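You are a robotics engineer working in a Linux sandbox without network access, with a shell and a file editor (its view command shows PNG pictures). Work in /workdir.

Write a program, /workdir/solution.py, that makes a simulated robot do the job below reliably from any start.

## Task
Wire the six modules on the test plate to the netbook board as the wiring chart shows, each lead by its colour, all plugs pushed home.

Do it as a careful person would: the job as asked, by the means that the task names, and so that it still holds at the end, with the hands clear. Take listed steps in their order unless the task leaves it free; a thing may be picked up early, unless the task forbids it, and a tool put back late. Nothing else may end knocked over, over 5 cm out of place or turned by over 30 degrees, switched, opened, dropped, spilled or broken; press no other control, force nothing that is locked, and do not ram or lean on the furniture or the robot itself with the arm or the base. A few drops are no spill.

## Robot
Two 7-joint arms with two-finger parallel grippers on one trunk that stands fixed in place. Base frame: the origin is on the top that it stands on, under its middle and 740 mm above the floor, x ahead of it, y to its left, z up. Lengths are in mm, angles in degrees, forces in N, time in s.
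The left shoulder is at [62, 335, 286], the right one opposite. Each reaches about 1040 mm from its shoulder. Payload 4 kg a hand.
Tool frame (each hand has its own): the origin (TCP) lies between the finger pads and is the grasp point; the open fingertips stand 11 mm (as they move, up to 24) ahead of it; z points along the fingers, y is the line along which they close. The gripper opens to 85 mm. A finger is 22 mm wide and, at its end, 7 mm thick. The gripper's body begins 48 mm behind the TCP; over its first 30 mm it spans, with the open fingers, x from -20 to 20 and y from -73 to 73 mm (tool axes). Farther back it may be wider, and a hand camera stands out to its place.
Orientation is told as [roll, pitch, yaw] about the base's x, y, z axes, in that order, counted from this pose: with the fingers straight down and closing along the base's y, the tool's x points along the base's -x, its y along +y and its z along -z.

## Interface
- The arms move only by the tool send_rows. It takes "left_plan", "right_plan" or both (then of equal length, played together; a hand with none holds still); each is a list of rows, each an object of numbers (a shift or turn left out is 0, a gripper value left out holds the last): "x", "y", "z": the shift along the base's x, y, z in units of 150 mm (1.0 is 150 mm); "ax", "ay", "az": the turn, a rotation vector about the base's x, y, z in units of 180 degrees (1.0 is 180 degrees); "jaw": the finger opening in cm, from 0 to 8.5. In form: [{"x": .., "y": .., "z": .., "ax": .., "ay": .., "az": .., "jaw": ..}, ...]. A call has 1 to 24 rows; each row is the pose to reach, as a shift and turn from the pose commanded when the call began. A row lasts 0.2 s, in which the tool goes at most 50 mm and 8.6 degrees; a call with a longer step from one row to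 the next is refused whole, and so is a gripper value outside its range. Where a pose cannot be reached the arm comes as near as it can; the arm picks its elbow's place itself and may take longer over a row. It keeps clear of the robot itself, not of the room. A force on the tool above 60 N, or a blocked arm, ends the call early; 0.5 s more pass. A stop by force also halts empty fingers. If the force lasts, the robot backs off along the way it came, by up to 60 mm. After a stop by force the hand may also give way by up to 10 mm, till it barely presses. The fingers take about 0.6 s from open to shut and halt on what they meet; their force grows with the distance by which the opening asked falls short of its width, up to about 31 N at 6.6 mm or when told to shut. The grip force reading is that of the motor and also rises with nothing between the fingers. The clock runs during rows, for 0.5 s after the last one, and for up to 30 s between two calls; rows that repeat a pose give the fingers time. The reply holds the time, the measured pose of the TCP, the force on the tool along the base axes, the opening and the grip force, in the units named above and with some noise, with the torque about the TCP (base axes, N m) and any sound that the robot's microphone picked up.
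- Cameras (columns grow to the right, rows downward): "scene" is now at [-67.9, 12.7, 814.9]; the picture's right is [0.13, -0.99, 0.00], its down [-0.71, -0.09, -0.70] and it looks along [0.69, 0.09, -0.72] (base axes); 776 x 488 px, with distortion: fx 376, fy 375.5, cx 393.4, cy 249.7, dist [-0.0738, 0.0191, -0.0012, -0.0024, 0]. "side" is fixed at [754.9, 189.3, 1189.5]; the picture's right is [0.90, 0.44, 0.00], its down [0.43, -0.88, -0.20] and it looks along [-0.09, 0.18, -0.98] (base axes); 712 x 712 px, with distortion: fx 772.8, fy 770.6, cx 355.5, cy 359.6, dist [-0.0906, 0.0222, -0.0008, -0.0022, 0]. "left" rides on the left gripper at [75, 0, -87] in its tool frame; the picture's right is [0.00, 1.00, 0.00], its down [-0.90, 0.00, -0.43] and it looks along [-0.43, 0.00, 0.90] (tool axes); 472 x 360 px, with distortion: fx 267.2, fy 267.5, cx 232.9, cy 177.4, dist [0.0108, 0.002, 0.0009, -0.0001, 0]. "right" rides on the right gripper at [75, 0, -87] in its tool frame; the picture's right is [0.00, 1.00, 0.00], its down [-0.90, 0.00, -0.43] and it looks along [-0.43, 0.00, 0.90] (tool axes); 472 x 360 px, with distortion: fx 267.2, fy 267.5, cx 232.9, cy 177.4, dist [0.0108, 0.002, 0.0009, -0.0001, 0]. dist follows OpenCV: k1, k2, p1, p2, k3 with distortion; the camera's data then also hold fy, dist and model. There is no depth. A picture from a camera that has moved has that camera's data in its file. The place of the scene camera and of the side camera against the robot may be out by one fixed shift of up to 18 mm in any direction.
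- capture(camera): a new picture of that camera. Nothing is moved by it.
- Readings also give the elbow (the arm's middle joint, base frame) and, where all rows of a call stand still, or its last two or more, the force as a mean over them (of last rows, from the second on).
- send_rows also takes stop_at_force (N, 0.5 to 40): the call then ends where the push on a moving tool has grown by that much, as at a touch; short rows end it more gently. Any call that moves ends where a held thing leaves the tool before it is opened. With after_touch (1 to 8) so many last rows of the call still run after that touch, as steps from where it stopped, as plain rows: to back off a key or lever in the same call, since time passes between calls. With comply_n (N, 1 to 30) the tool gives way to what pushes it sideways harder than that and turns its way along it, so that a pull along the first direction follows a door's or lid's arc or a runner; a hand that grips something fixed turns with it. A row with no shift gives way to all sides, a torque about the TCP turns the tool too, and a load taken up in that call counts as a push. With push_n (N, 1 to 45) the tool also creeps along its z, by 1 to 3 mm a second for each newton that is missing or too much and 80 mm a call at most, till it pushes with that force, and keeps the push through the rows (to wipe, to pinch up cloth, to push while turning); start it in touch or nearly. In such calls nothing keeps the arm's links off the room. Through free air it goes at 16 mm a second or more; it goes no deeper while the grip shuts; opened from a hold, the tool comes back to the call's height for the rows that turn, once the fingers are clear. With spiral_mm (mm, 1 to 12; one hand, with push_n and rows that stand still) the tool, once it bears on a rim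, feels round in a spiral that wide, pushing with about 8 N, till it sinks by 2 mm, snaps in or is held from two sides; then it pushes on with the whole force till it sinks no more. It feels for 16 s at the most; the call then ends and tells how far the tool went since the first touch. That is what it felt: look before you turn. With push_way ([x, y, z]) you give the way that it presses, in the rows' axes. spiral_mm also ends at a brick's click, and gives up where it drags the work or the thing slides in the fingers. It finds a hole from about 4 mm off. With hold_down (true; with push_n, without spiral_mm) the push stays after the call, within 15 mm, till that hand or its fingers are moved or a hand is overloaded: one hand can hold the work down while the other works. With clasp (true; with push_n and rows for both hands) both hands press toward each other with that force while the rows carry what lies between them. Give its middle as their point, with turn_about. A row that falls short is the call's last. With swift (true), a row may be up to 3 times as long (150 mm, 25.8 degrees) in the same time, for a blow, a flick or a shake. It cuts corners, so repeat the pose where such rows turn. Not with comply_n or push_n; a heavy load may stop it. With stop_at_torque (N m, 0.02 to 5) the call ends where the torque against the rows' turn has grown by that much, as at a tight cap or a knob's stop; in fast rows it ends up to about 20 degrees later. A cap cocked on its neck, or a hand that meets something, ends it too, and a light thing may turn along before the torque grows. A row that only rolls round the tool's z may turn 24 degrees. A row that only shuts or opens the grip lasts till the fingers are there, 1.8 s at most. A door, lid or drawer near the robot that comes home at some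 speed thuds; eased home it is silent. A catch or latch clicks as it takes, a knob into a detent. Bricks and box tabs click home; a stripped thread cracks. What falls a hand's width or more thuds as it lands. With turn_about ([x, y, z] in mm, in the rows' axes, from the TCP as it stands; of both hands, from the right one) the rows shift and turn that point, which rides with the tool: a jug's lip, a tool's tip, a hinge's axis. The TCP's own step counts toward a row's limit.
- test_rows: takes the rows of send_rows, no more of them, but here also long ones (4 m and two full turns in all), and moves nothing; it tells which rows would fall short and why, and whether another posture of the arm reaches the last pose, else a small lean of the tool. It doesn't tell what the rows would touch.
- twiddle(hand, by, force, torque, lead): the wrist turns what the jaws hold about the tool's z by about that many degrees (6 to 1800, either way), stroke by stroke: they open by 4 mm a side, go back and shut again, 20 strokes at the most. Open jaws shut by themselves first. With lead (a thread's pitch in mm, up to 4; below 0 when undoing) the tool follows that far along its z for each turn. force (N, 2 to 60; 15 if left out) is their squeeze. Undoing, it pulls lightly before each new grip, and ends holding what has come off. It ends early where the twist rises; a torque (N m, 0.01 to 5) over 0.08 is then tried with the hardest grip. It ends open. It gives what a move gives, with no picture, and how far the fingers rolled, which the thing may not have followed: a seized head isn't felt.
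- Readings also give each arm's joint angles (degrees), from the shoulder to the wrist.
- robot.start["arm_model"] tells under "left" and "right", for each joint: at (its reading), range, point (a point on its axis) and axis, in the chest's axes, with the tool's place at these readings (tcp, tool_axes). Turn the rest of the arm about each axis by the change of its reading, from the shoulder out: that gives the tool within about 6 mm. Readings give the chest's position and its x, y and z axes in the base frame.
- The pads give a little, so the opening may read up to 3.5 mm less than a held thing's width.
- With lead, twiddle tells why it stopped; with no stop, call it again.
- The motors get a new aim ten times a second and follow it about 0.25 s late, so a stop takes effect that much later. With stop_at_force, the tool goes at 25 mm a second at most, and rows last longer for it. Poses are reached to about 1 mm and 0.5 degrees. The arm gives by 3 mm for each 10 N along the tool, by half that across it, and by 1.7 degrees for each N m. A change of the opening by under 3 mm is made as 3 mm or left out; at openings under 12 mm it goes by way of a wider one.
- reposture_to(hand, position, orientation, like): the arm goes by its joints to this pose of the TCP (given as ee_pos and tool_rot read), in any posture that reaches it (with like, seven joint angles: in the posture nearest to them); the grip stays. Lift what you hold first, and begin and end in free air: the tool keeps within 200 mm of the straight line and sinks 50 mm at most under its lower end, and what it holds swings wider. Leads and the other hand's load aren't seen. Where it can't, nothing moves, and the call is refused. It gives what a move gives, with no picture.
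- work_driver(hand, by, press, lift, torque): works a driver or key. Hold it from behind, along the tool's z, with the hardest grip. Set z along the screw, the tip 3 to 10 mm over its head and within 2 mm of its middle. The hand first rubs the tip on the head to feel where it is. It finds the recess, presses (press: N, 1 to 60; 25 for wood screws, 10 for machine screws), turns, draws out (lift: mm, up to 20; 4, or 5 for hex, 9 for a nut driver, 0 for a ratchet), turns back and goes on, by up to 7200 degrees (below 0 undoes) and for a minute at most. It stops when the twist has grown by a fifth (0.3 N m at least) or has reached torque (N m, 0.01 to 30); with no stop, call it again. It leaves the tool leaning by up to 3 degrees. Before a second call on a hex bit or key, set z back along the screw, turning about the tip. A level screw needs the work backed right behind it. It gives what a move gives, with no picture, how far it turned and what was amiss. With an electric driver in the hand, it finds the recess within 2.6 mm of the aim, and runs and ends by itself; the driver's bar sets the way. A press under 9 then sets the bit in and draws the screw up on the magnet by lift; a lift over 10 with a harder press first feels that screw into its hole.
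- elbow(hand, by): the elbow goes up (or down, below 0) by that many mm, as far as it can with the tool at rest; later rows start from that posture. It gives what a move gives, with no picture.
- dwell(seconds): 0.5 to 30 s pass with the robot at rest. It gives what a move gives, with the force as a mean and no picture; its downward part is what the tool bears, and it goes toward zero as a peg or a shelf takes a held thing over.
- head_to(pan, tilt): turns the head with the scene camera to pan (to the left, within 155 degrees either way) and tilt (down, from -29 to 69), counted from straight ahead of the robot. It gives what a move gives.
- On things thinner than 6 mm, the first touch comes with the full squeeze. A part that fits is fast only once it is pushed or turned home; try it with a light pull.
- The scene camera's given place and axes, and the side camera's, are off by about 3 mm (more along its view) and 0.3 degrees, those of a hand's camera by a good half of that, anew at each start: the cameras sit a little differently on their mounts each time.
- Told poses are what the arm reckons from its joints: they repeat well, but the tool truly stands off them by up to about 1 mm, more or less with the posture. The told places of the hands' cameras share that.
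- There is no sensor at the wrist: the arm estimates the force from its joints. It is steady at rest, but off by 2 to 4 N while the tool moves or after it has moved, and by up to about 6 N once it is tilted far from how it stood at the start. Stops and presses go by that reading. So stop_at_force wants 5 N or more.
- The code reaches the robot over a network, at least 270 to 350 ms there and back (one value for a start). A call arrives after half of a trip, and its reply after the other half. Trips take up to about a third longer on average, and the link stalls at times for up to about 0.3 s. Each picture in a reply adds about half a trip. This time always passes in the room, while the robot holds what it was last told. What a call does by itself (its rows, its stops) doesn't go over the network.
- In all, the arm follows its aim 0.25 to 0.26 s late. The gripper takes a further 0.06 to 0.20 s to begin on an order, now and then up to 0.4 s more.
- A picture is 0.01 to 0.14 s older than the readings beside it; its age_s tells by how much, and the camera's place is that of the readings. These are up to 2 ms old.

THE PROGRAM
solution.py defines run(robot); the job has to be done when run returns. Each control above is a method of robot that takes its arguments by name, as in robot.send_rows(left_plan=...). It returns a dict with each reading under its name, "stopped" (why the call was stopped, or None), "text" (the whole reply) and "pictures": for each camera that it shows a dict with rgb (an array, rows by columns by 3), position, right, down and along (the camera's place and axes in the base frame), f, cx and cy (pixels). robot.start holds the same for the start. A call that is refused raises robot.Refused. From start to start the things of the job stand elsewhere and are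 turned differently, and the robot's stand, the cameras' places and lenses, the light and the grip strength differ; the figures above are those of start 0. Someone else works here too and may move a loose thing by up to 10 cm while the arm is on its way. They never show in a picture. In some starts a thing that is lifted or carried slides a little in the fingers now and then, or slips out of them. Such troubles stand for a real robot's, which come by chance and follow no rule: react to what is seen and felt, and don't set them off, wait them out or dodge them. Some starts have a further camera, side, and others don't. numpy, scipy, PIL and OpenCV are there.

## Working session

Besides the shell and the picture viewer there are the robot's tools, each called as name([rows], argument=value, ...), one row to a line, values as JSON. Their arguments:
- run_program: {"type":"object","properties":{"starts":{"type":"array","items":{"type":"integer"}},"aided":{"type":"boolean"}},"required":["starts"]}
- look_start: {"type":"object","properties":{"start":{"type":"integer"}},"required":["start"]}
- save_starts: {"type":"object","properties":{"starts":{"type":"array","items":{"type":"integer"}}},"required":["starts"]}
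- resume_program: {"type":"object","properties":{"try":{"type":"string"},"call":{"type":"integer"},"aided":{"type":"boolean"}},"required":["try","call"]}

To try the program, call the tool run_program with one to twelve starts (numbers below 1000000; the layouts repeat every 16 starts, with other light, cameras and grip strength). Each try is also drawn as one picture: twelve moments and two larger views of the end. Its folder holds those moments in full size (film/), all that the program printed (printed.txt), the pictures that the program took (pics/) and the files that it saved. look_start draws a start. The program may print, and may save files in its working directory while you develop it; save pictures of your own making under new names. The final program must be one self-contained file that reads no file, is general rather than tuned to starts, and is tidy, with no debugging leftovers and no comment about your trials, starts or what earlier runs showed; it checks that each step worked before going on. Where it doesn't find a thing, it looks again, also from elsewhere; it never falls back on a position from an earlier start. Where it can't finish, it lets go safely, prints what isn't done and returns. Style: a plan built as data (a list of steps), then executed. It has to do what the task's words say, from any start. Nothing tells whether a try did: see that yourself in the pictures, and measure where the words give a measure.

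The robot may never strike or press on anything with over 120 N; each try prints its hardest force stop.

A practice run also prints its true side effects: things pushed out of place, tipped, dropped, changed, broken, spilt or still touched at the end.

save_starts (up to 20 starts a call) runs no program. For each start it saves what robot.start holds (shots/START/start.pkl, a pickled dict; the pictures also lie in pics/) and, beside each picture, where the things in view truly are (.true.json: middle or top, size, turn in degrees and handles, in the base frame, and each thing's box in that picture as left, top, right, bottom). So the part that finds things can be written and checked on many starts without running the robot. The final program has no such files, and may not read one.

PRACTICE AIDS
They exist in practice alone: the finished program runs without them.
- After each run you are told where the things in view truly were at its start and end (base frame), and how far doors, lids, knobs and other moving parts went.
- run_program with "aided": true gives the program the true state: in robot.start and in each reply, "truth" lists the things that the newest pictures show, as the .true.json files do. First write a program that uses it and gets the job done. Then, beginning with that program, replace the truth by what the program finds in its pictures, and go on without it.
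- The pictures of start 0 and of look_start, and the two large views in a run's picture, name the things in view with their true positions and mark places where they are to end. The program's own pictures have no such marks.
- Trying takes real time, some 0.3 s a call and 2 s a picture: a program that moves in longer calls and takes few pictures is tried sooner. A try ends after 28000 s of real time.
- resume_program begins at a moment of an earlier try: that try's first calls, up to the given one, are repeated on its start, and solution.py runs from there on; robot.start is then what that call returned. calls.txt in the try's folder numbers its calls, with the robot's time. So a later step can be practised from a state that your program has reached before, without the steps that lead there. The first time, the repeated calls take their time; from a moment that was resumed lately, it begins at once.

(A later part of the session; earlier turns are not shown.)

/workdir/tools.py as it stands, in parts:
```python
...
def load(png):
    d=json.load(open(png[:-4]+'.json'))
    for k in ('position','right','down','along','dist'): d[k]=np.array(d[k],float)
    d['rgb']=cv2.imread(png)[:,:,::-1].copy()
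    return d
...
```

View /workdir/v/a.png

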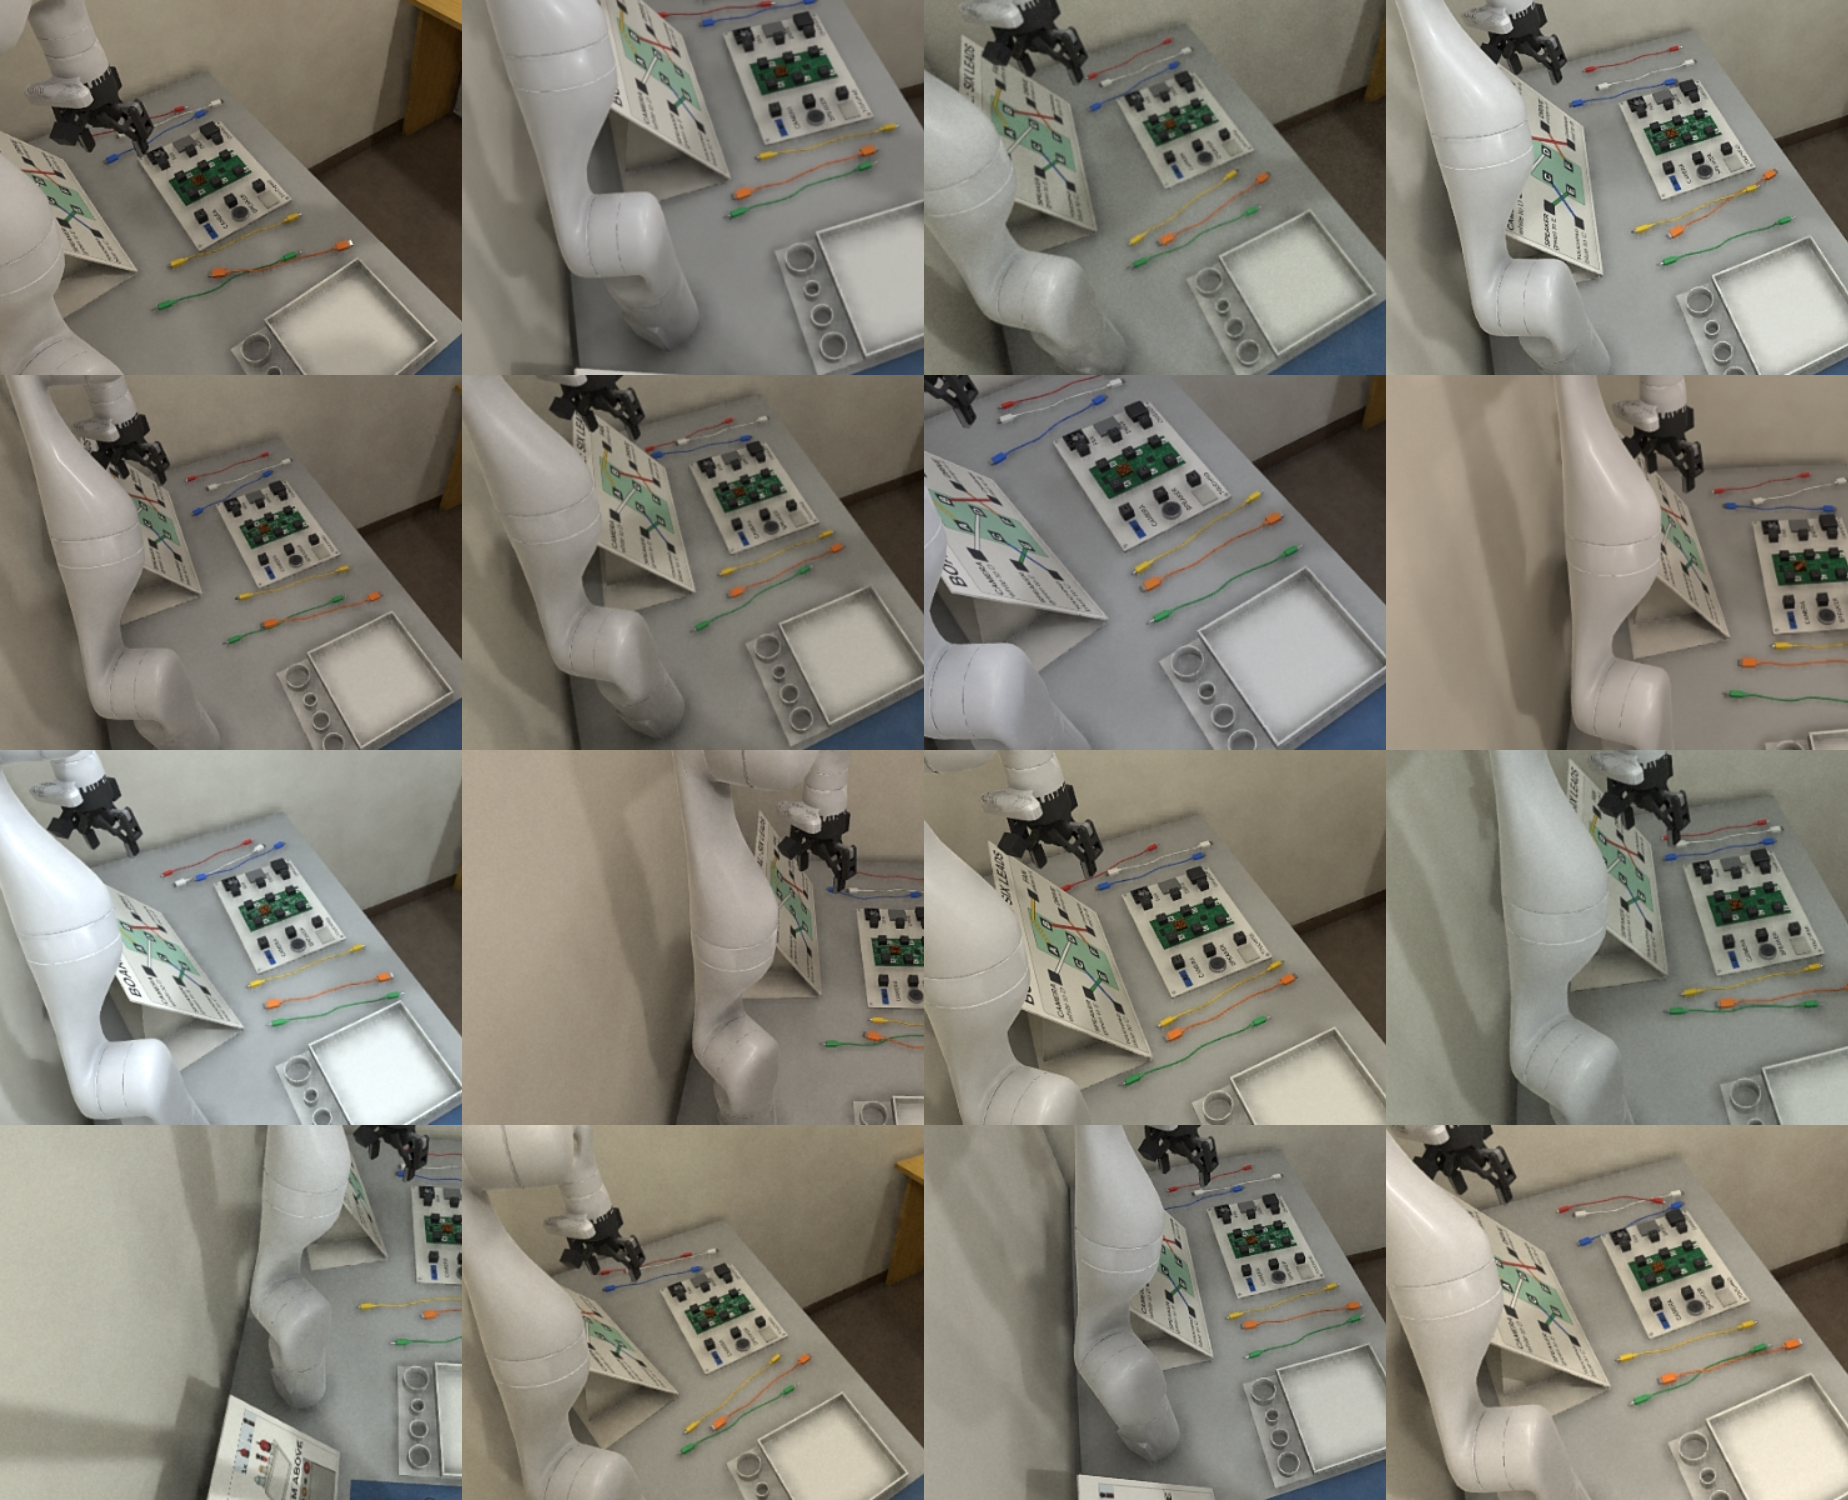

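```bash
mkdir -p /workdir/src; cd /workdir; cat > src/a_base.py <<'E'
"""Wire the six modules of the test plate to the netbook board, as the wiring chart shows.

The left arm does the work. It finds the plate, reads the chart, and then, lead by lead, picks
one plug up with the fingers slanted along it, lays the other end on a free part of the bench,
pushes the first plug home, and does the same with the second.

Lengths are in mm and angles in degrees. Unless said otherwise, places are in the plate's frame:
the origin is on the bench under the plate's middle, x runs from CAMERA to FAN, y toward the chart.
"""
from collections import namedtuple
from itertools import permutations, product

import cv2
import numpy as np
from scipy.optimize import least_squares
from scipy.spatial.transform import Rotation

# ---------------------------------------------------------------- the parts

Socket = namedtuple("Socket", "x y kind")
MODULES = {
    "CAMERA": Socket(-100, 72, "flat"), "FAN": Socket(100, 72, "barrel"),
    "SPEAKER": Socket(-100, 0, "jack"), "DRIVE": Socket(100, 0, "flat"),
    "TOUCHPAD": Socket(-100, -72, "flat"), "CHARGER": Socket(100, -72, "barrel"),
}
BOARD = {
    "A": Socket(-32, 58, "barrel"), "B": Socket(32, 58, "barrel"),
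    "C": Socket(-32, 0, "flat"), "D": Socket(32, 0, "flat"),
    "E": Socket(-32, -58, "jack"), "F": Socket(32, -58, "flat"),
}
SOCKETS = {**MODULES, **BOARD}
SOCKET_TOP = 30.4
PLATE_HALF = (170, 115)
BENCH = (-385, 415, -205, 500)      # the free top round the plate: left, right, front, back

Shape = namedtuple("Shape", "wide thick tip bevel")
SHAPES = {"flat": Shape(17, 9, 9, 0.8), "barrel": Shape(11, 11, 10, 2.0), "jack": Shape(11, 11, 14, 2.0)}
BODY, RELIEF, CABLE = 26, 10, 195   # lengths of a plug's body, of its strain relief and of a cable
SEATED = 42.0                       # height of the body's middle when a plug is home

HUES = {"red": 0, "orange": 23, "yellow": 47, "green": 137, "blue": 222}
COLOURS = list(HUES) + ["white"]

CHART_SIZE, CHART_LEAN = (420, 300), 60
CHART_SCALE, CHART_MIDDLE = 1.1, 130    # the chart draws the sockets to this scale, this far up

UP = np.array([0.0, 0.0, 1.0])
TOOL_DOWN = np.diag([-1.0, 1.0, -1.0])
CAMERA_PLACE = np.array([75.0, 0.0, -87.0])
CAMERA_AXIS = np.array([-0.431, 0.0, 0.902])


class Trouble(Exception):
    """A step did not work out."""


# ---------------------------------------------------------------- geometry

def turn(axis, degrees):
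    c, s = np.cos(np.radians(degrees)), np.sin(np.radians(degrees))
    if axis == "x":
        return np.array([[1, 0, 0], [0, c, -s], [0, s, c]])
    if axis == "y":
        return np.array([[c, 0, s], [0, 1, 0], [-s, 0, c]])
    return np.array([[c, -s, 0], [s, c, 0], [0, 0, 1]])


def way(heading):
    return turn("z", heading)[:, 0]


def bearing(vector):
    return np.degrees(np.arctan2(vector[1], vector[0]))


def wrap(degrees):
    return (degrees + 180) % 360 - 180


def norm(vector):
    return np.linalg.norm(vector, axis=-1)


def mouth(name):
    return np.array([SOCKETS[name].x, SOCKETS[name].y, SOCKET_TOP])


class Frame:
    """A frame that stands in the robot's base frame."""

    def __init__(self, origin=(0, 0, 0), axes=np.eye(3)):
        self.origin, self.axes = np.array(origin, float), np.array(axes)

    def inside(self, place, axes):
        return (np.asarray(place, float) - self.origin) @ self.axes, self.axes.T @ axes

    def moved(self, shift, axes):
        return Frame(self.origin + self.axes @ shift, self.axes @ axes)


class Plug(namedtuple("Plug", "middle heading pitch roll")):
    """A loose plug: its body's middle, where its tip points, how far that dips, and its roll."""

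    @property
    def axes(self):
        return turn("z", self.heading) @ turn("y", self.pitch) @ turn("x", self.roll)
E
cat > src/b_see.py <<'E'


# ---------------------------------------------------------------- seeing

class View:
    """A white-balanced picture with its camera's pose in a given frame."""

    def __init__(self, picture, frame, mount=np.zeros(6), on_hand=True):
        self.picture, self.on_hand = picture, on_hand
        rgb = picture["rgb"].astype(np.float32) + 2
        lit = rgb.reshape(-1, 3)[::5]
        lit = lit[lit.sum(1) >= np.median(lit.sum(1))]
        self.rgb = rgb / np.median(lit / lit.mean(1, keepdims=True), 0)
        self.focal = np.array([picture["f"], picture.get("fy", picture["f"])])
        self.centre = np.array([picture["cx"], picture["cy"]])
        self.dist = np.array(picture.get("dist", np.zeros(5)), float)
        self.settle(frame, mount)

    def settle(self, frame, mount):
        """Sets the camera's pose; mount is its shift and turn against the told pose."""
        told = np.array([self.picture[key] for key in ("right", "down", "along")], float).T
        told = Rotation.from_matrix(told).as_matrix()
        self.place, self.axes = frame.inside(
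            self.picture["position"] + told @ mount[:3],
            told @ Rotation.from_rotvec(mount[3:], degrees=True).as_matrix())

    def rays(self, points):
        local = (np.asarray(points, float) - self.place) @ self.axes
        return local[..., :2] / np.maximum(local[..., 2:], 1)

    def project(self, points):
        x, y = np.moveaxis(np.clip(self.rays(points), -1.5, 1.5), -1, 0)
        k1, k2, p1, p2, k3 = self.dist
        r2 = x * x + y * y
        radial = 1 + r2 * (k1 + r2 * (k2 + r2 * k3))
        bent = [x * radial + 2 * p1 * x * y + p2 * (r2 + 2 * x * x),
                y * radial + 2 * p2 * x * y + p1 * (r2 + 2 * y * y)]
        return np.stack(bent, -1) * self.focal + self.centre

    def shows(self, points):
        """Which points lie in the picture and clear of the open fingers."""
        pixels, rays = self.project(points), self.rays(points)
        shown = ((pixels > 2) & (pixels < np.array(self.rgb.shape[1::-1]) - 3)).all(-1)
        if self.on_hand:
            shown &= (rays[..., 1] < 0.12) | ((abs(rays[..., 0]) < 0.3) & (rays[..., 1] < 0.6))
        return shown

    def sample(self, points):
        pixels = self.project(points).astype(np.float32)
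        return cv2.remap(self.rgb, pixels[..., 0], pixels[..., 1], cv2.INTER_LINEAR,
                         borderMode=cv2.BORDER_REPLICATE)


def level_grid(middle, half, step, height):
    """Points of a level patch; rows run along y and columns along x."""
    xs, ys = (m + np.arange(-round(h / step), round(h / step) + 1) * step
              for m, h in zip(middle, np.broadcast_to(half, 2)))
    x, y = np.meshgrid(xs, ys)
    return np.stack([x, y, np.full(x.shape, float(height))], -1)


def hue_share(rgb, colour):
    """How far each pixel is of a lead's hue, from 0 to 1."""
    hue, saturation, _ = np.moveaxis(cv2.cvtColor(np.maximum(rgb, 1), cv2.COLOR_RGB2HSV), -1, 0)
    tolerance, full = (22, 0.45) if colour in ("green", "blue") else (12, 0.6)
    near = np.clip((tolerance - abs(wrap(hue - HUES[colour]))) / 4 + 0.5, 0, 1)
    return (near * np.clip((saturation - 0.08) / (full - 0.08), 0, 1)).astype(np.float32)


def greyness(rgb):
    return np.clip((rgb.min(-1) / np.maximum(rgb.max(-1), 1) - 0.8) / 0.1, 0, 1)


def colour_share(rgb, colour, step):
    """How far each pixel is of a lead's colour; white is what stands out of the grey round it."""
    if colour != "white":
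        return hue_share(rgb, colour)
    light = cv2.GaussianBlur(np.log(np.maximum(rgb.mean(-1), 1)), (0, 0), 0.7)
    coded = np.clip((light - 2.6) * 80, 0, 255).astype(np.uint8)
    ground = cv2.medianBlur(coded, int(24 / step) * 2 + 1) / 80 + 2.6
    return (np.clip((light - ground - 0.02) / 0.12, 0, 1) * greyness(rgb)).astype(np.float32)


def turned_kernels(draw, half, step, headings):
    """draw(along, across) painted on a square for each heading."""
    patch = level_grid((0, 0), half, step, 0)
    for heading in headings:
        local = patch @ turn("z", heading)
        yield heading, draw(local[..., 0], local[..., 1]).astype(np.float32)


def mean_over(region):
    return region / region.sum()


def find_board(view, middle, half):
    """The green board's middle and the plate's heading in the view's frame, or None."""
    def board(x, y):
        inner = (abs(x) < 48) & (abs(y) < 83)
        return mean_over(inner) - mean_over((abs(x) < 75) & (abs(y) < 110) & ~inner)

    grid = level_grid(middle, half, 4, 14)
    rgb, shown = view.sample(grid), view.shows(grid)
    green = hue_share(rgb, "green") * shown * (rgb.mean(-1) < 0.75 * np.median(rgb.mean(-1)[shown]))
    scores = [(cv2.filter2D(green.astype(np.float32), -1, kernel), heading)
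              for heading, kernel in turned_kernels(board, 136, 4, range(0, 180, 3))]
    score, heading = max(scores, key=lambda pair: pair[0].max())
    if score.max() < 0.2:
        return None
    place = grid.reshape(-1, 3)[score.argmax()] * [1, 1, 0]
    copper = [hue_share(view.sample(level_grid(place + 30 * way(heading + side), 12, 2, 20)), "orange").mean()
              for side in (90, -90)]
    return place, heading + (180 if copper[1] > copper[0] else 0)


def find_rim(view, name, place, slack):
    """Where the bright rim of a socket's mouth is on the level of place, or None."""
    step, kind = 0.25, SOCKETS[name].kind
    x, y, _ = np.moveaxis(level_grid((0, 0), 9, step, 0), -1, 0)
    if kind == "flat":
        off = np.maximum(abs(x) - 6.9, abs(y) - 3.1)
    else:
        off = np.hypot(x, y) - (3.6 if kind == "barrel" else 2.6)
    grid = level_grid(place, 9 + slack, step, place[2])
    if not view.shows(grid[::8, ::8]).all():
        return None
    match = cv2.matchTemplate(view.sample(grid).mean(-1), np.exp(-off ** 2 / 0.7).astype(np.float32),
                              cv2.TM_CCOEFF_NORMED)
    _, best, _, (col, row) = cv2.minMaxLoc(match)
    if best < 0.55 or min(col, row) == 0 or max(col, row) == len(match) - 1:
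        return None
    peak = [index + 0.5 * (a - c) / (a - 2 * b + c) - len(match) // 2
            for index, (a, b, c) in ((col, match[row, col - 1:col + 2]), (row, match[row - 1:row + 2, col]))]
    return place + np.append(peak, 0) * step


def register(views, frame):
    """Fits the plate's frame and the hand camera's mount to the sockets seen in the views."""
    def unpack(x):
        return frame.moved(x[:3], Rotation.from_rotvec(x[3:6], degrees=True).as_matrix()), x[6:]

    def misfit(x):
        for view in views:
            view.settle(*unpack(x))
        errors = [view.project(mouth(name)) - pixel for view, name, pixel in seen]
        return np.concatenate(errors + [x[3:5] * 3, x[6:9] * 0.1, x[9:]])

    x = np.zeros(12)
    for slack in (9, 4, 2):
        seen = [(view, name, view.project(rim)) for view in views for name in SOCKETS
                for rim in [find_rim(view, name, mouth(name), slack)] if rim is not None]
        if len(seen) < 4 * len(views):
            raise Trouble("the sockets are not seen")
        x = least_squares(misfit, x, loss="cauchy", f_scale=slack / 4).x
        error = np.median(abs(misfit(x)[:2 * len(seen)]))
    if error > 0.6:
        raise Trouble("the sockets do not fit the plate")
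    return unpack(x)


def chart_points(chart, across, up):
    """Points on the chart, which is given by the middle of its lower edge and its heading."""
    x, y, heading = chart
    slope = way(heading + 90) * np.cos(np.radians(CHART_LEAN)) + UP * np.sin(np.radians(CHART_LEAN))
    return np.array([x, y, 0]) + np.multiply.outer(across, way(heading)) + np.multiply.outer(up, slope)


def read_chart(view):
    """Where the chart stands and the wiring that it shows: {colour: (module, board socket)}."""
    drawn = np.array([socket[:2] for socket in SOCKETS.values()]) * CHART_SCALE + [0, CHART_MIDDLE]

    def around(radius):
        ring = np.array([way(angle)[:2] for angle in range(0, 360, 10)])
        return drawn[:, None] + radius * ring / abs(ring).max(1, keepdims=True)

    def darkness(chart, blur):
        inner, outer = (chart_points(chart, *np.moveaxis(around(r), -1, 0)) for r in (10, 17 + 4 * blur))
        inner, outer = (view.project(points).astype(np.float32) for points in (inner, outer))
        inner, outer = (cv2.remap(light[blur], p[..., 0], p[..., 1], cv2.INTER_LINEAR,
                                  borderMode=cv2.BORDER_REPLICATE).mean(1) for p in (inner, outer))
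        return (outer - inner) / (outer + inner)

    light = {blur: cv2.GaussianBlur(view.rgb.max(-1), (0, 0), blur) for blur in (1, 4)}
    guesses = product(range(-180, 181, 12), range(150, 381, 12), range(-24, 25, 8))
    chart = np.array(max(guesses, key=lambda guess: darkness(guess, 4).mean()), float)
    for blur, step in ((4, 5), (4, 3), (1, 2), (1, 1), (1, 0.5)):
        guesses = chart + np.array(list(product(range(-2, 3), repeat=3))) * [step, step, step / 2]
        chart = max(guesses, key=lambda guess: darkness(guess, blur).mean())
    if np.sort(darkness(chart, 1))[1] < 0.25:
        raise Trouble("the chart is not seen")

    rings = np.stack([view.sample(chart_points(chart, *np.moveaxis(around(r), -1, 0))) for r in (17, 20)])
    paper = np.median(rings.max(-1), axis=(0, 2))[:, None]
    shares = {colour: np.min([hue_share(ring, colour) for ring in rings], 0) for colour in HUES}
    shares["green"] *= (rings.max(-1) < 0.9 * paper).all(0)
    shares["white"] = np.min(np.clip(rings.min(-1) / paper - 0.9, 0, 0.2) * 5 * greyness(rings), 0)
    score = {(name, colour): np.sort(share[index])[-2:].mean()
             for colour, share in shares.items() for index, name in enumerate(SOCKETS)}
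    modules, board = (max(permutations(group), key=lambda order: sum(map(score.get, zip(order, COLOURS))))
                      for group in (MODULES, BOARD))
    if any(SOCKETS[a].kind != SOCKETS[b].kind for a, b in zip(modules, board)):
        raise Trouble("the chart is not legible")
    return chart, dict(zip(COLOURS, zip(modules, board)))


def spot_plugs(views, colour, kind, middle, half, heights, allowed):
    """The plugs of a colour that the views agree on, roughly, the clearest first."""
    shape = SHAPES[kind]

    def outline(width):
        def draw(x, y):
            body = (abs(x) < 12) & (abs(y) < width / 2 - 0.7)
            flanks = (abs(x) < 12) & (abs(abs(y) - width / 2 - 3.5) < 1.5)
            ahead = (abs(x - 26) < 4) & (abs(y) < 5)
            relief = (abs(x + 21) < 7) & (abs(y) < 1.5)
            shoulders = (abs(x + 20) < 4) & (abs(abs(y) - 7) < 1.5)
            return (mean_over(body) - mean_over(flanks)
                    + 0.3 * (mean_over(relief) - mean_over(ahead) - mean_over(shoulders)))
        return list(turned_kernels(draw, 31, 1, range(0, 360, 10)))

    kernels = {0: outline(shape.wide)}
    if kind == "flat":
        kernels[90] = outline(shape.thick)
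    found = []
    for height in heights:
        grid = level_grid(middle, half, 1, height)
        shown = np.array([view.shows(grid) for view in views])
        shares = np.array([colour_share(view.sample(grid), colour, 1) for view in views])
        share = (np.where(shown, shares, 1).min(0) * shown.any(0) * allowed(grid)).astype(np.float32)
        poses = [(heading, roll) for roll in kernels for heading, _ in kernels[roll]]
        best, which = np.zeros(share.shape, np.float32), np.zeros(share.shape, int)
        for index, (_, kernel) in enumerate(pair for roll in kernels for pair in kernels[roll]):
            score = cv2.filter2D(share, -1, kernel, borderType=cv2.BORDER_CONSTANT)
            which[score > best] = index
            best = np.maximum(best, score)
        for row, col in np.argwhere((best > 0.62) & (best == cv2.dilate(best, np.ones((21, 21))))):
            heading, roll = poses[which[row, col]]
            found.append((best[row, col], Plug(grid[row, col], heading, 0, roll)))
    plugs = []
    for _, plug in sorted(found, key=lambda pair: -pair[0]):
        if all(norm((plug.middle - other.middle)[:2]) > 22 for other in plugs):
            plugs.append(plug)
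    return plugs


def plug_corners(kind):
    """The corners of a plug's body and of its strain relief, in the plug's own axes."""
    wide, thick, _, bevel = SHAPES[kind]
    section = [(a * (wide / 2 - bevel * k), b * (thick / 2 - bevel * (1 - k)))
               for a, b, k in product((-1, 1), (-1, 1), (0, 1))]
    body = [(end * BODY / 2, y, z) for end in (-1, 1) for y, z in section]
    relief = [(x, *(radius * way(angle)[:2])) for x, radius in ((-BODY / 2, 3.3), (-BODY / 2 - RELIEF, 2.2))
              for angle in range(0, 360, 60)]
    return np.array(body), np.array(relief)


def outside_of(corners, pixels):
    """How far pixels lie outside the convex outline of some corners; negative inside."""
    hull = corners[cv2.convexHull(corners.astype(np.float32), returnPoints=False)[:, 0]]
    normals = (np.roll(hull, -1, 0) - hull) @ np.array([[0, -1], [1, 0]])
    normals /= np.maximum(norm(normals), 1e-6)[:, None]
    return (pixels @ normals.T - (hull * normals).sum(1)).max(1)


def fit_plug(views, colour, kind, guess, firmness=(0, 0.2, 0.2)):
    """Fits a plug's outline to the views; firmness holds its height, pitch and roll to the guess.

    Returns the plug and the mean misfit of its outline, from 0 to 1."""
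    body, relief = plug_corners(kind)

    def unpack(x):
        return Plug(x[:3], *x[3:])

    def outline(view, plug, pixels, parts):
        return np.min([outside_of(view.project(plug.middle + part @ plug.axes.T), pixels) for part in parts], 0)

    def evidence(view, plug, band):
        middle = view.project(plug.middle)
        reach = int(32 * view.focal[0] / norm(view.place - plug.middle))
        cols, rows = (np.arange(max(int(m) - reach, 0), min(int(m) + reach, size))
                      for m, size in zip(middle, view.rgb.shape[1::-1]))
        if min(len(cols), len(rows)) < reach:
            raise Trouble("the plug is at the edge of the picture")
        rgb = view.rgb[np.ix_(rows, cols)]
        pixels = np.stack(np.meshgrid(cols, rows), -1).reshape(-1, 2)
        off = outline(view, plug, pixels, [body])
        light, plain = rgb.mean(-1).ravel(), greyness(rgb).ravel()
        ground = np.median(light[(off > 1) & (off < 6)])
        if colour == "white":
            top = np.median(light[off < -1])
            share = np.clip((light - ground) / max(top - ground, 0.08 * ground), 0, 1) * plain
            tip = body * [0.2, 0.9, 0.6] + [BODY / 2 + 4, 0, 0]
            usable = outline(view, plug, pixels, [tip]) > 2
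        else:
            share = hue_share(rgb, colour).ravel()
            usable = (share > 0.2) | (plain > 0.2)
        usable &= (abs(off) < band) & ((light > 0.4 * ground) | (share > 0.5))
        return pixels[usable], share[usable]

    def misfit(x):
        parts = [1 / (1 + np.exp(np.clip(outline(view, unpack(x), pixels, [body, relief]) / soft, -20, 20))) - share
                 for view, (pixels, share) in zip(views, shown)]
        return np.concatenate(parts + [(x - start)[[2, 4, 5]] * firmness])

    x = start = np.array([*guess.middle, guess.heading, guess.pitch, guess.roll], float)
    for band, soft in ((8, 1.5), (5, 0.8), (4, 0.6)):
        shown = [evidence(view, unpack(x), band) for view in views]
        for _ in range(5):
            errors = misfit(x)
            slopes = np.array([misfit(x + 0.2 * unit) - errors for unit in np.eye(6)]).T / 0.2
            weights = 1 / np.sqrt(1 + (errors / 0.4) ** 2)
            weights[-3:] = 1
            normal = slopes.T @ (slopes * weights[:, None]) + 0.02 * np.eye(6)
            x = x - np.clip(np.linalg.solve(normal, slopes.T @ (errors * weights)), -4, 4)
    return unpack(x), abs(misfit(x)[:-3]).mean()
E
cat > build.sh <<'E'
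#!/bin/bash
# build.sh [extra run file]: lib.py = all parts; solution.py = parts + extra
cd /workdir; cat src/[a-e]_*.py > lib.py; cat lib.py $1 > solution.py
E
chmod +x build.sh; ./build.sh
cat > t1.py <<'E'
from lib import *
import pickle,time,tools
S=.5**.5
for s in range(16):
    st=pickle.load(open(f'shots/{s}/start.pkl','rb'))
    t=time.time();v=View(st['pictures']['scene'],Frame(),on_hand=False)
    print(s,find_board(v,(550,0),(550,900)),round(time.time()-t,1))
E
python3 t1.py
```

```text
0 (array([626., 384.,   0.]), 45) 1.7
1 (array([634., 396.,   0.]), 45) 1.5
2 (array([634., 404.,   0.]), 45) 1.5
3 (array([626., 396.,   0.]), 45) 1.5
4 (array([630., 396.,   0.]), 45) 1.5
5 (array([634., 404.,   0.]), 45) 1.5
6 (array([626., 388.,   0.]), 45) 1.5
7 (array([626., 388.,   0.]), 45) 1.6
8 (array([626., 396.,   0.]), 45) 1.5
9 (array([626., 400.,   0.]), 45) 1.5
10 (array([634., 400.,   0.]), 45) 1.5
11 (array([630., 392.,   0.]), 45) 1.5
12 (array([634., 412.,   0.]), 45) 1.5
13 (array([622., 388.,   0.]), 45) 1.6
14 (array([634., 404.,   0.]), 45) 1.5
15 (array([630., 396.,   0.]), 45) 1.5
```

```bash
cd /workdir; cat > t2.py <<'E'
from lib import *
import pickle,time,tools
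KIND=dict(white='flat',blue='flat',orange='flat',green='jack',yellow='barrel',red='barrel')
def bench(g): 
    x,y=g[...,0],g[...,1]
    return (x>BENCH[0])&(x<BENCH[1]-8)&(y>BENCH[2]+3)&(y<300)&((abs(x)>170)|(abs(y)>115))
if __name__=='__main__':
  for s in (16,21,24,31):
    log=pickle.load(open(f'runs/010_start{s}/log.pkl','rb'))
    v=View(log[0][1],Frame());pl,h=find_board(v,(630,400),200)
    fr=Frame(pl,turn('z',h));print(s,pl,h)
    t=time.time()
    views=[View(l[1],fr) for l in log if l[0]=='plate']
    fr,mount=register(views,fr);print(fr.origin.round(2),Rotation.from_matrix(fr.axes).as_euler('xyz',degrees=True).round(2),mount.round(2),round(time.time()-t,1))
    fr=Frame((624.5,394.1,0),turn('z',45));mount*=0
    for tag,p,tr,_,_ in log:
        if tag in('left','right'):
            v=View(p,fr,mount);t=time.time()
            for c in (('blue','white','red') if tag=='right' else ('yellow','orange','green')):
                P=spot_plugs([v],c,KIND[c],(290 if tag=='right' else -280,50),(125,250),[5],bench)
                print('  ',c,[(q.middle[:2].round().tolist(),q.heading,q.roll) for q in P],round(time.time()-t,1))
    near=[l for l in log if l[0]=='near']
    for a,b in zip(near[::2],near[1::2]):
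        V=[View(x[1],fr,mount) for x in (a,b)]
        for tr in a[2]:
            if 'plug' not in tr['name']: continue
            c=tr['name'].split()[0];m=fr.inside(tr['centre'],np.eye(3))[0]
            if not all(v.shows(m+np.array([[20,20,0],[-20,20,0],[20,-20,0],[-20,-20,0]])).all() for v in V): continue
            t=time.time();P=spot_plugs(V,c,KIND[c],m,45,[4,8,13,19],lambda g:1)
            if not P: print('    none',c,m);continue
            q,e=fit_plug(V,c,KIND[c],P[0]);mid=q.middle+q.axes[:,0]*SHAPES[KIND[c]].tip/2
            print('    ',c,len(P),'d',(mid-m).round(1),'z',q.middle[2].round(1),'h',round(wrap(2*(q.heading+45+90-tr['yaw']))/2,1),'p',round(q.pitch,1),90-tr['tilt'],'r',round(q.roll),'e',round(e,3),round(time.time()-t,1))
E
python3 t2.py
```

```text
16 [622. 396.   0.] 45
[624.   393.3    0.64] [ 0.  -0.  44.8] [-0.01  0.02 -0.   -0.02  0.18  0.01] 0.6
   blue [([235.0, -89.0], 280, 0), ([214.0, 130.0], 90, 90), ([213.0, 75.0], 270, 90), ([229.0, -26.0], 270, 90), ([229.0, 14.0], 90, 90)] 1.7
   white [([282.0, 111.0], 80, 0), ([245.0, -146.0], 260, 0), ([268.0, 271.0], 10, 90), ([267.0, -28.0], 80, 90), ([250.0, -107.0], 90, 90), ([264.0, 23.0], 90, 90), ([277.0, 72.0], 270, 90), ([262.0, -66.0], 70, 90)] 3.4
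   red [([330.0, 200.0], 80, 0), ([285.0, -51.0], 260, 0), ([289.0, -15.0], 90, 0), ([308.0, 43.0], 270, 0)] 4.3
   yellow [([-166.0, 163.0], 80, 0), ([-212.0, -88.0], 260, 0), ([-208.0, -50.0], 90, 0), ([-185.0, 88.0], 250, 0), ([-193.0, -7.0], 70, 0)] 0.9
   orange [([-238.0, 107.0], 60, 0), ([-336.0, -127.0], 250, 0), ([-279.0, 42.0], 70, 90), ([-258.0, 71.0], 240, 90), ([-325.0, -88.0], 80, 90), ([-309.0, -57.0], 60, 90)] 2.6
   green [([-291.0, -28.0], 260, 0)] 3.5
     white 1 d [ 0.  -0.7 -0.7] z 4.6 h -2.5 p 3.1 0 r 18 e 0.115 1.9
21 [626. 392.   0.] 45
[624.55 392.19   1.27] [-0.000e+00  4.000e-02  4.493e+01] [ 0.01 -0.   -0.01 -0.04  0.29  0.22] 0.6
   blue [([248.0, 184.0], 80, 0), ([215.0, -36.0], 260, 90), ([244.0, 144.0], 270, 90), ([230.0, 96.0], 90, 90), ([232.0, 31.0], 270, 90), ([232.0, 55.0], 90, 90)] 1.8
   white [([274.0, -156.0], 270, 0), ([275.0, 106.0], 90, 0), ([270.0, 163.0], 270, 0), ([271.0, 4.0], 270, 90), ([279.0, -32.0], 90, 90), ([279.0, -64.0], 270, 90), ([198.0, -37.0], 260, 90), ([274.0, -114.0], 90, 90), ([275.0, 66.0], 270, 90)] 3.5
   red [([284.0, 200.0], 100, 0), ([312.0, -54.0], 280, 0), ([289.0, 102.0], 270, 0), ([308.0, 41.0], 90, 0), ([290.0, 162.0], 280, 0), ([305.0, -10.0], 100, 0)] 4.3
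   yellow [([-208.0, -116.0], 270, 0), ([-210.0, 143.0], 90, 0), ([-211.0, -76.0], 100, 0), ([-204.0, -32.0], 80, 0), ([-215.0, 57.0], 100, 0), ([-207.0, 16.0], 90, 0)] 0.9
   orange [([-255.0, -116.0], 270, 0), ([-269.0, 142.0], 90, 0), ([-259.0, -75.0], 100, 90), ([-265.0, 101.0], 280, 90), ([-268.0, 53.0], 270, 90), ([-254.0, -41.0], 80, 90), ([-259.0, 13.0], 90, 90)] 2.6
   green [([-279.0, -20.0], 280, 0), ([-314.0, 222.0], 100, 0), ([-308.0, 146.0], 270, 0), ([-287.0, 81.0], 90, 0), ([-293.0, 106.0], 100, 0), ([-288.0, 30.0], 100, 0)] 3.4
     white 2 d [ 0.4 -2.5 -3.7] z 1.9 h -1.2 p 7.6 0 r -3 e 0.098 1.9
     white 2 d [-2.2 -1.3  4.5] z 10.1 h 3.4 p 7.4 0 r 20 e 0.124 1.9
24 [626. 392.   0.] 45
[626.   393.65  -1.55] [ 2.000e-02 -0.000e+00  4.508e+01] [ 0.    0.06 -0.06  0.08 -0.11 -0.06] 0.6
   blue [([213.0, 137.0], 90, 0), ([246.0, -114.0], 290, 0), ([212.0, 43.0], 270, 90), ([235.0, -77.0], 110, 90), ([231.0, -22.0], 90, 90), ([216.0, 96.0], 280, 90)] 1.7
   white [([262.0, -59.0], 290, 0), ([248.0, -20.0], 110, 90), ([193.0, 74.0], 260, 0)] 3.4
   red [([275.0, 217.0], 100, 0), ([305.0, -36.0], 280, 0), ([300.0, 59.0], 90, 0), ([280.0, 122.0], 270, 0), ([298.0, 6.0], 100, 0), ([282.0, 178.0], 280, 0), ([286.0, 96.0], 280, 0)] 4.3
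   yellow [([-208.0, -128.0], 270, 0), ([-192.0, 128.0], 90, 0), ([-193.0, 89.0], 270, 0), ([-208.0, -83.0], 90, 0), ([-200.0, -52.0], 270, 0), ([-202.0, 56.0], 90, 0), ([-198.0, 6.0], 280, 0)] 0.9
   orange [([-258.0, 110.0], 80, 0), ([-309.0, -135.0], 260, 0), ([-303.0, -97.0], 80, 90), ([-288.0, -56.0], 70, 90), ([-280.0, 27.0], 90, 90), ([-265.0, 71.0], 260, 90)] 2.6
   green [([-305.0, 119.0], 80, 0), ([-360.0, -128.0], 260, 0)] 3.4
31 [626. 392.   0.] 45
[625.11 392.46   1.56] [-1.000e-02  3.000e-02  4.482e+01] [ 0.01 -0.01  0.06  0.14  0.11  0.07] 0.6
   blue [([171.0, 143.0], 90, 90), ([174.0, 62.0], 270, 90), ([174.0, 106.0], 90, 90), ([193.0, -36.0], 270, 90), ([193.0, -3.0], 90, 90)] 1.7
   white [([273.0, 136.0], 80, 0), ([243.0, -122.0], 260, 0), ([182.0, -19.0], 270, 90), ([247.0, -83.0], 90, 90), ([258.0, 4.0], 90, 90), ([254.0, 64.0], 250, 90)] 3.4
   red [([312.0, 172.0], 90, 0), ([239.0, -61.0], 240, 0), ([257.0, -33.0], 60, 0), ([303.0, 31.0], 270, 0), ([316.0, 134.0], 280, 0), ([283.0, -9.0], 40, 0), ([303.0, 64.0], 90, 0)] 4.3
   yellow [([-192.0, 173.0], 80, 0), ([-225.0, -83.0], 260, 0), ([-222.0, -43.0], 90, 0), ([-195.0, 135.0], 270, 0), ([-206.0, 103.0], 250, 0), ([-211.0, -8.0], 70, 0), ([-206.0, 47.0], 80, 0)] 0.9
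   orange [([-271.0, 116.0], 80, 0), ([-308.0, -138.0], 260, 0), ([-288.0, 33.0], 90, 90), ([-304.0, -98.0], 90, 90), ([-275.0, 77.0], 270, 90), ([-289.0, -19.0], 270, 90), ([-291.0, -49.0], 270, 90)] 2.6
   green [([-292.0, 180.0], 90, 0), ([-286.0, -76.0], 270, 0), ([-280.0, 27.0], 90, 0)] 3.5
     white 1 d [ 0.1 -0.5  1.7] z 6.8 h -2.3 p 1.6 0 r 14 e 0.142 1.9
     white 2 d [-2.1 -1.6  3.8] z 8.5 h -1.5 p -4.3 0 r 13 e 0.124 1.9
     green 1 d [0.5 2.8 2.1] z 8.0 h 0.7 p -0.7 0 r -2 e 0.076 1.0
```

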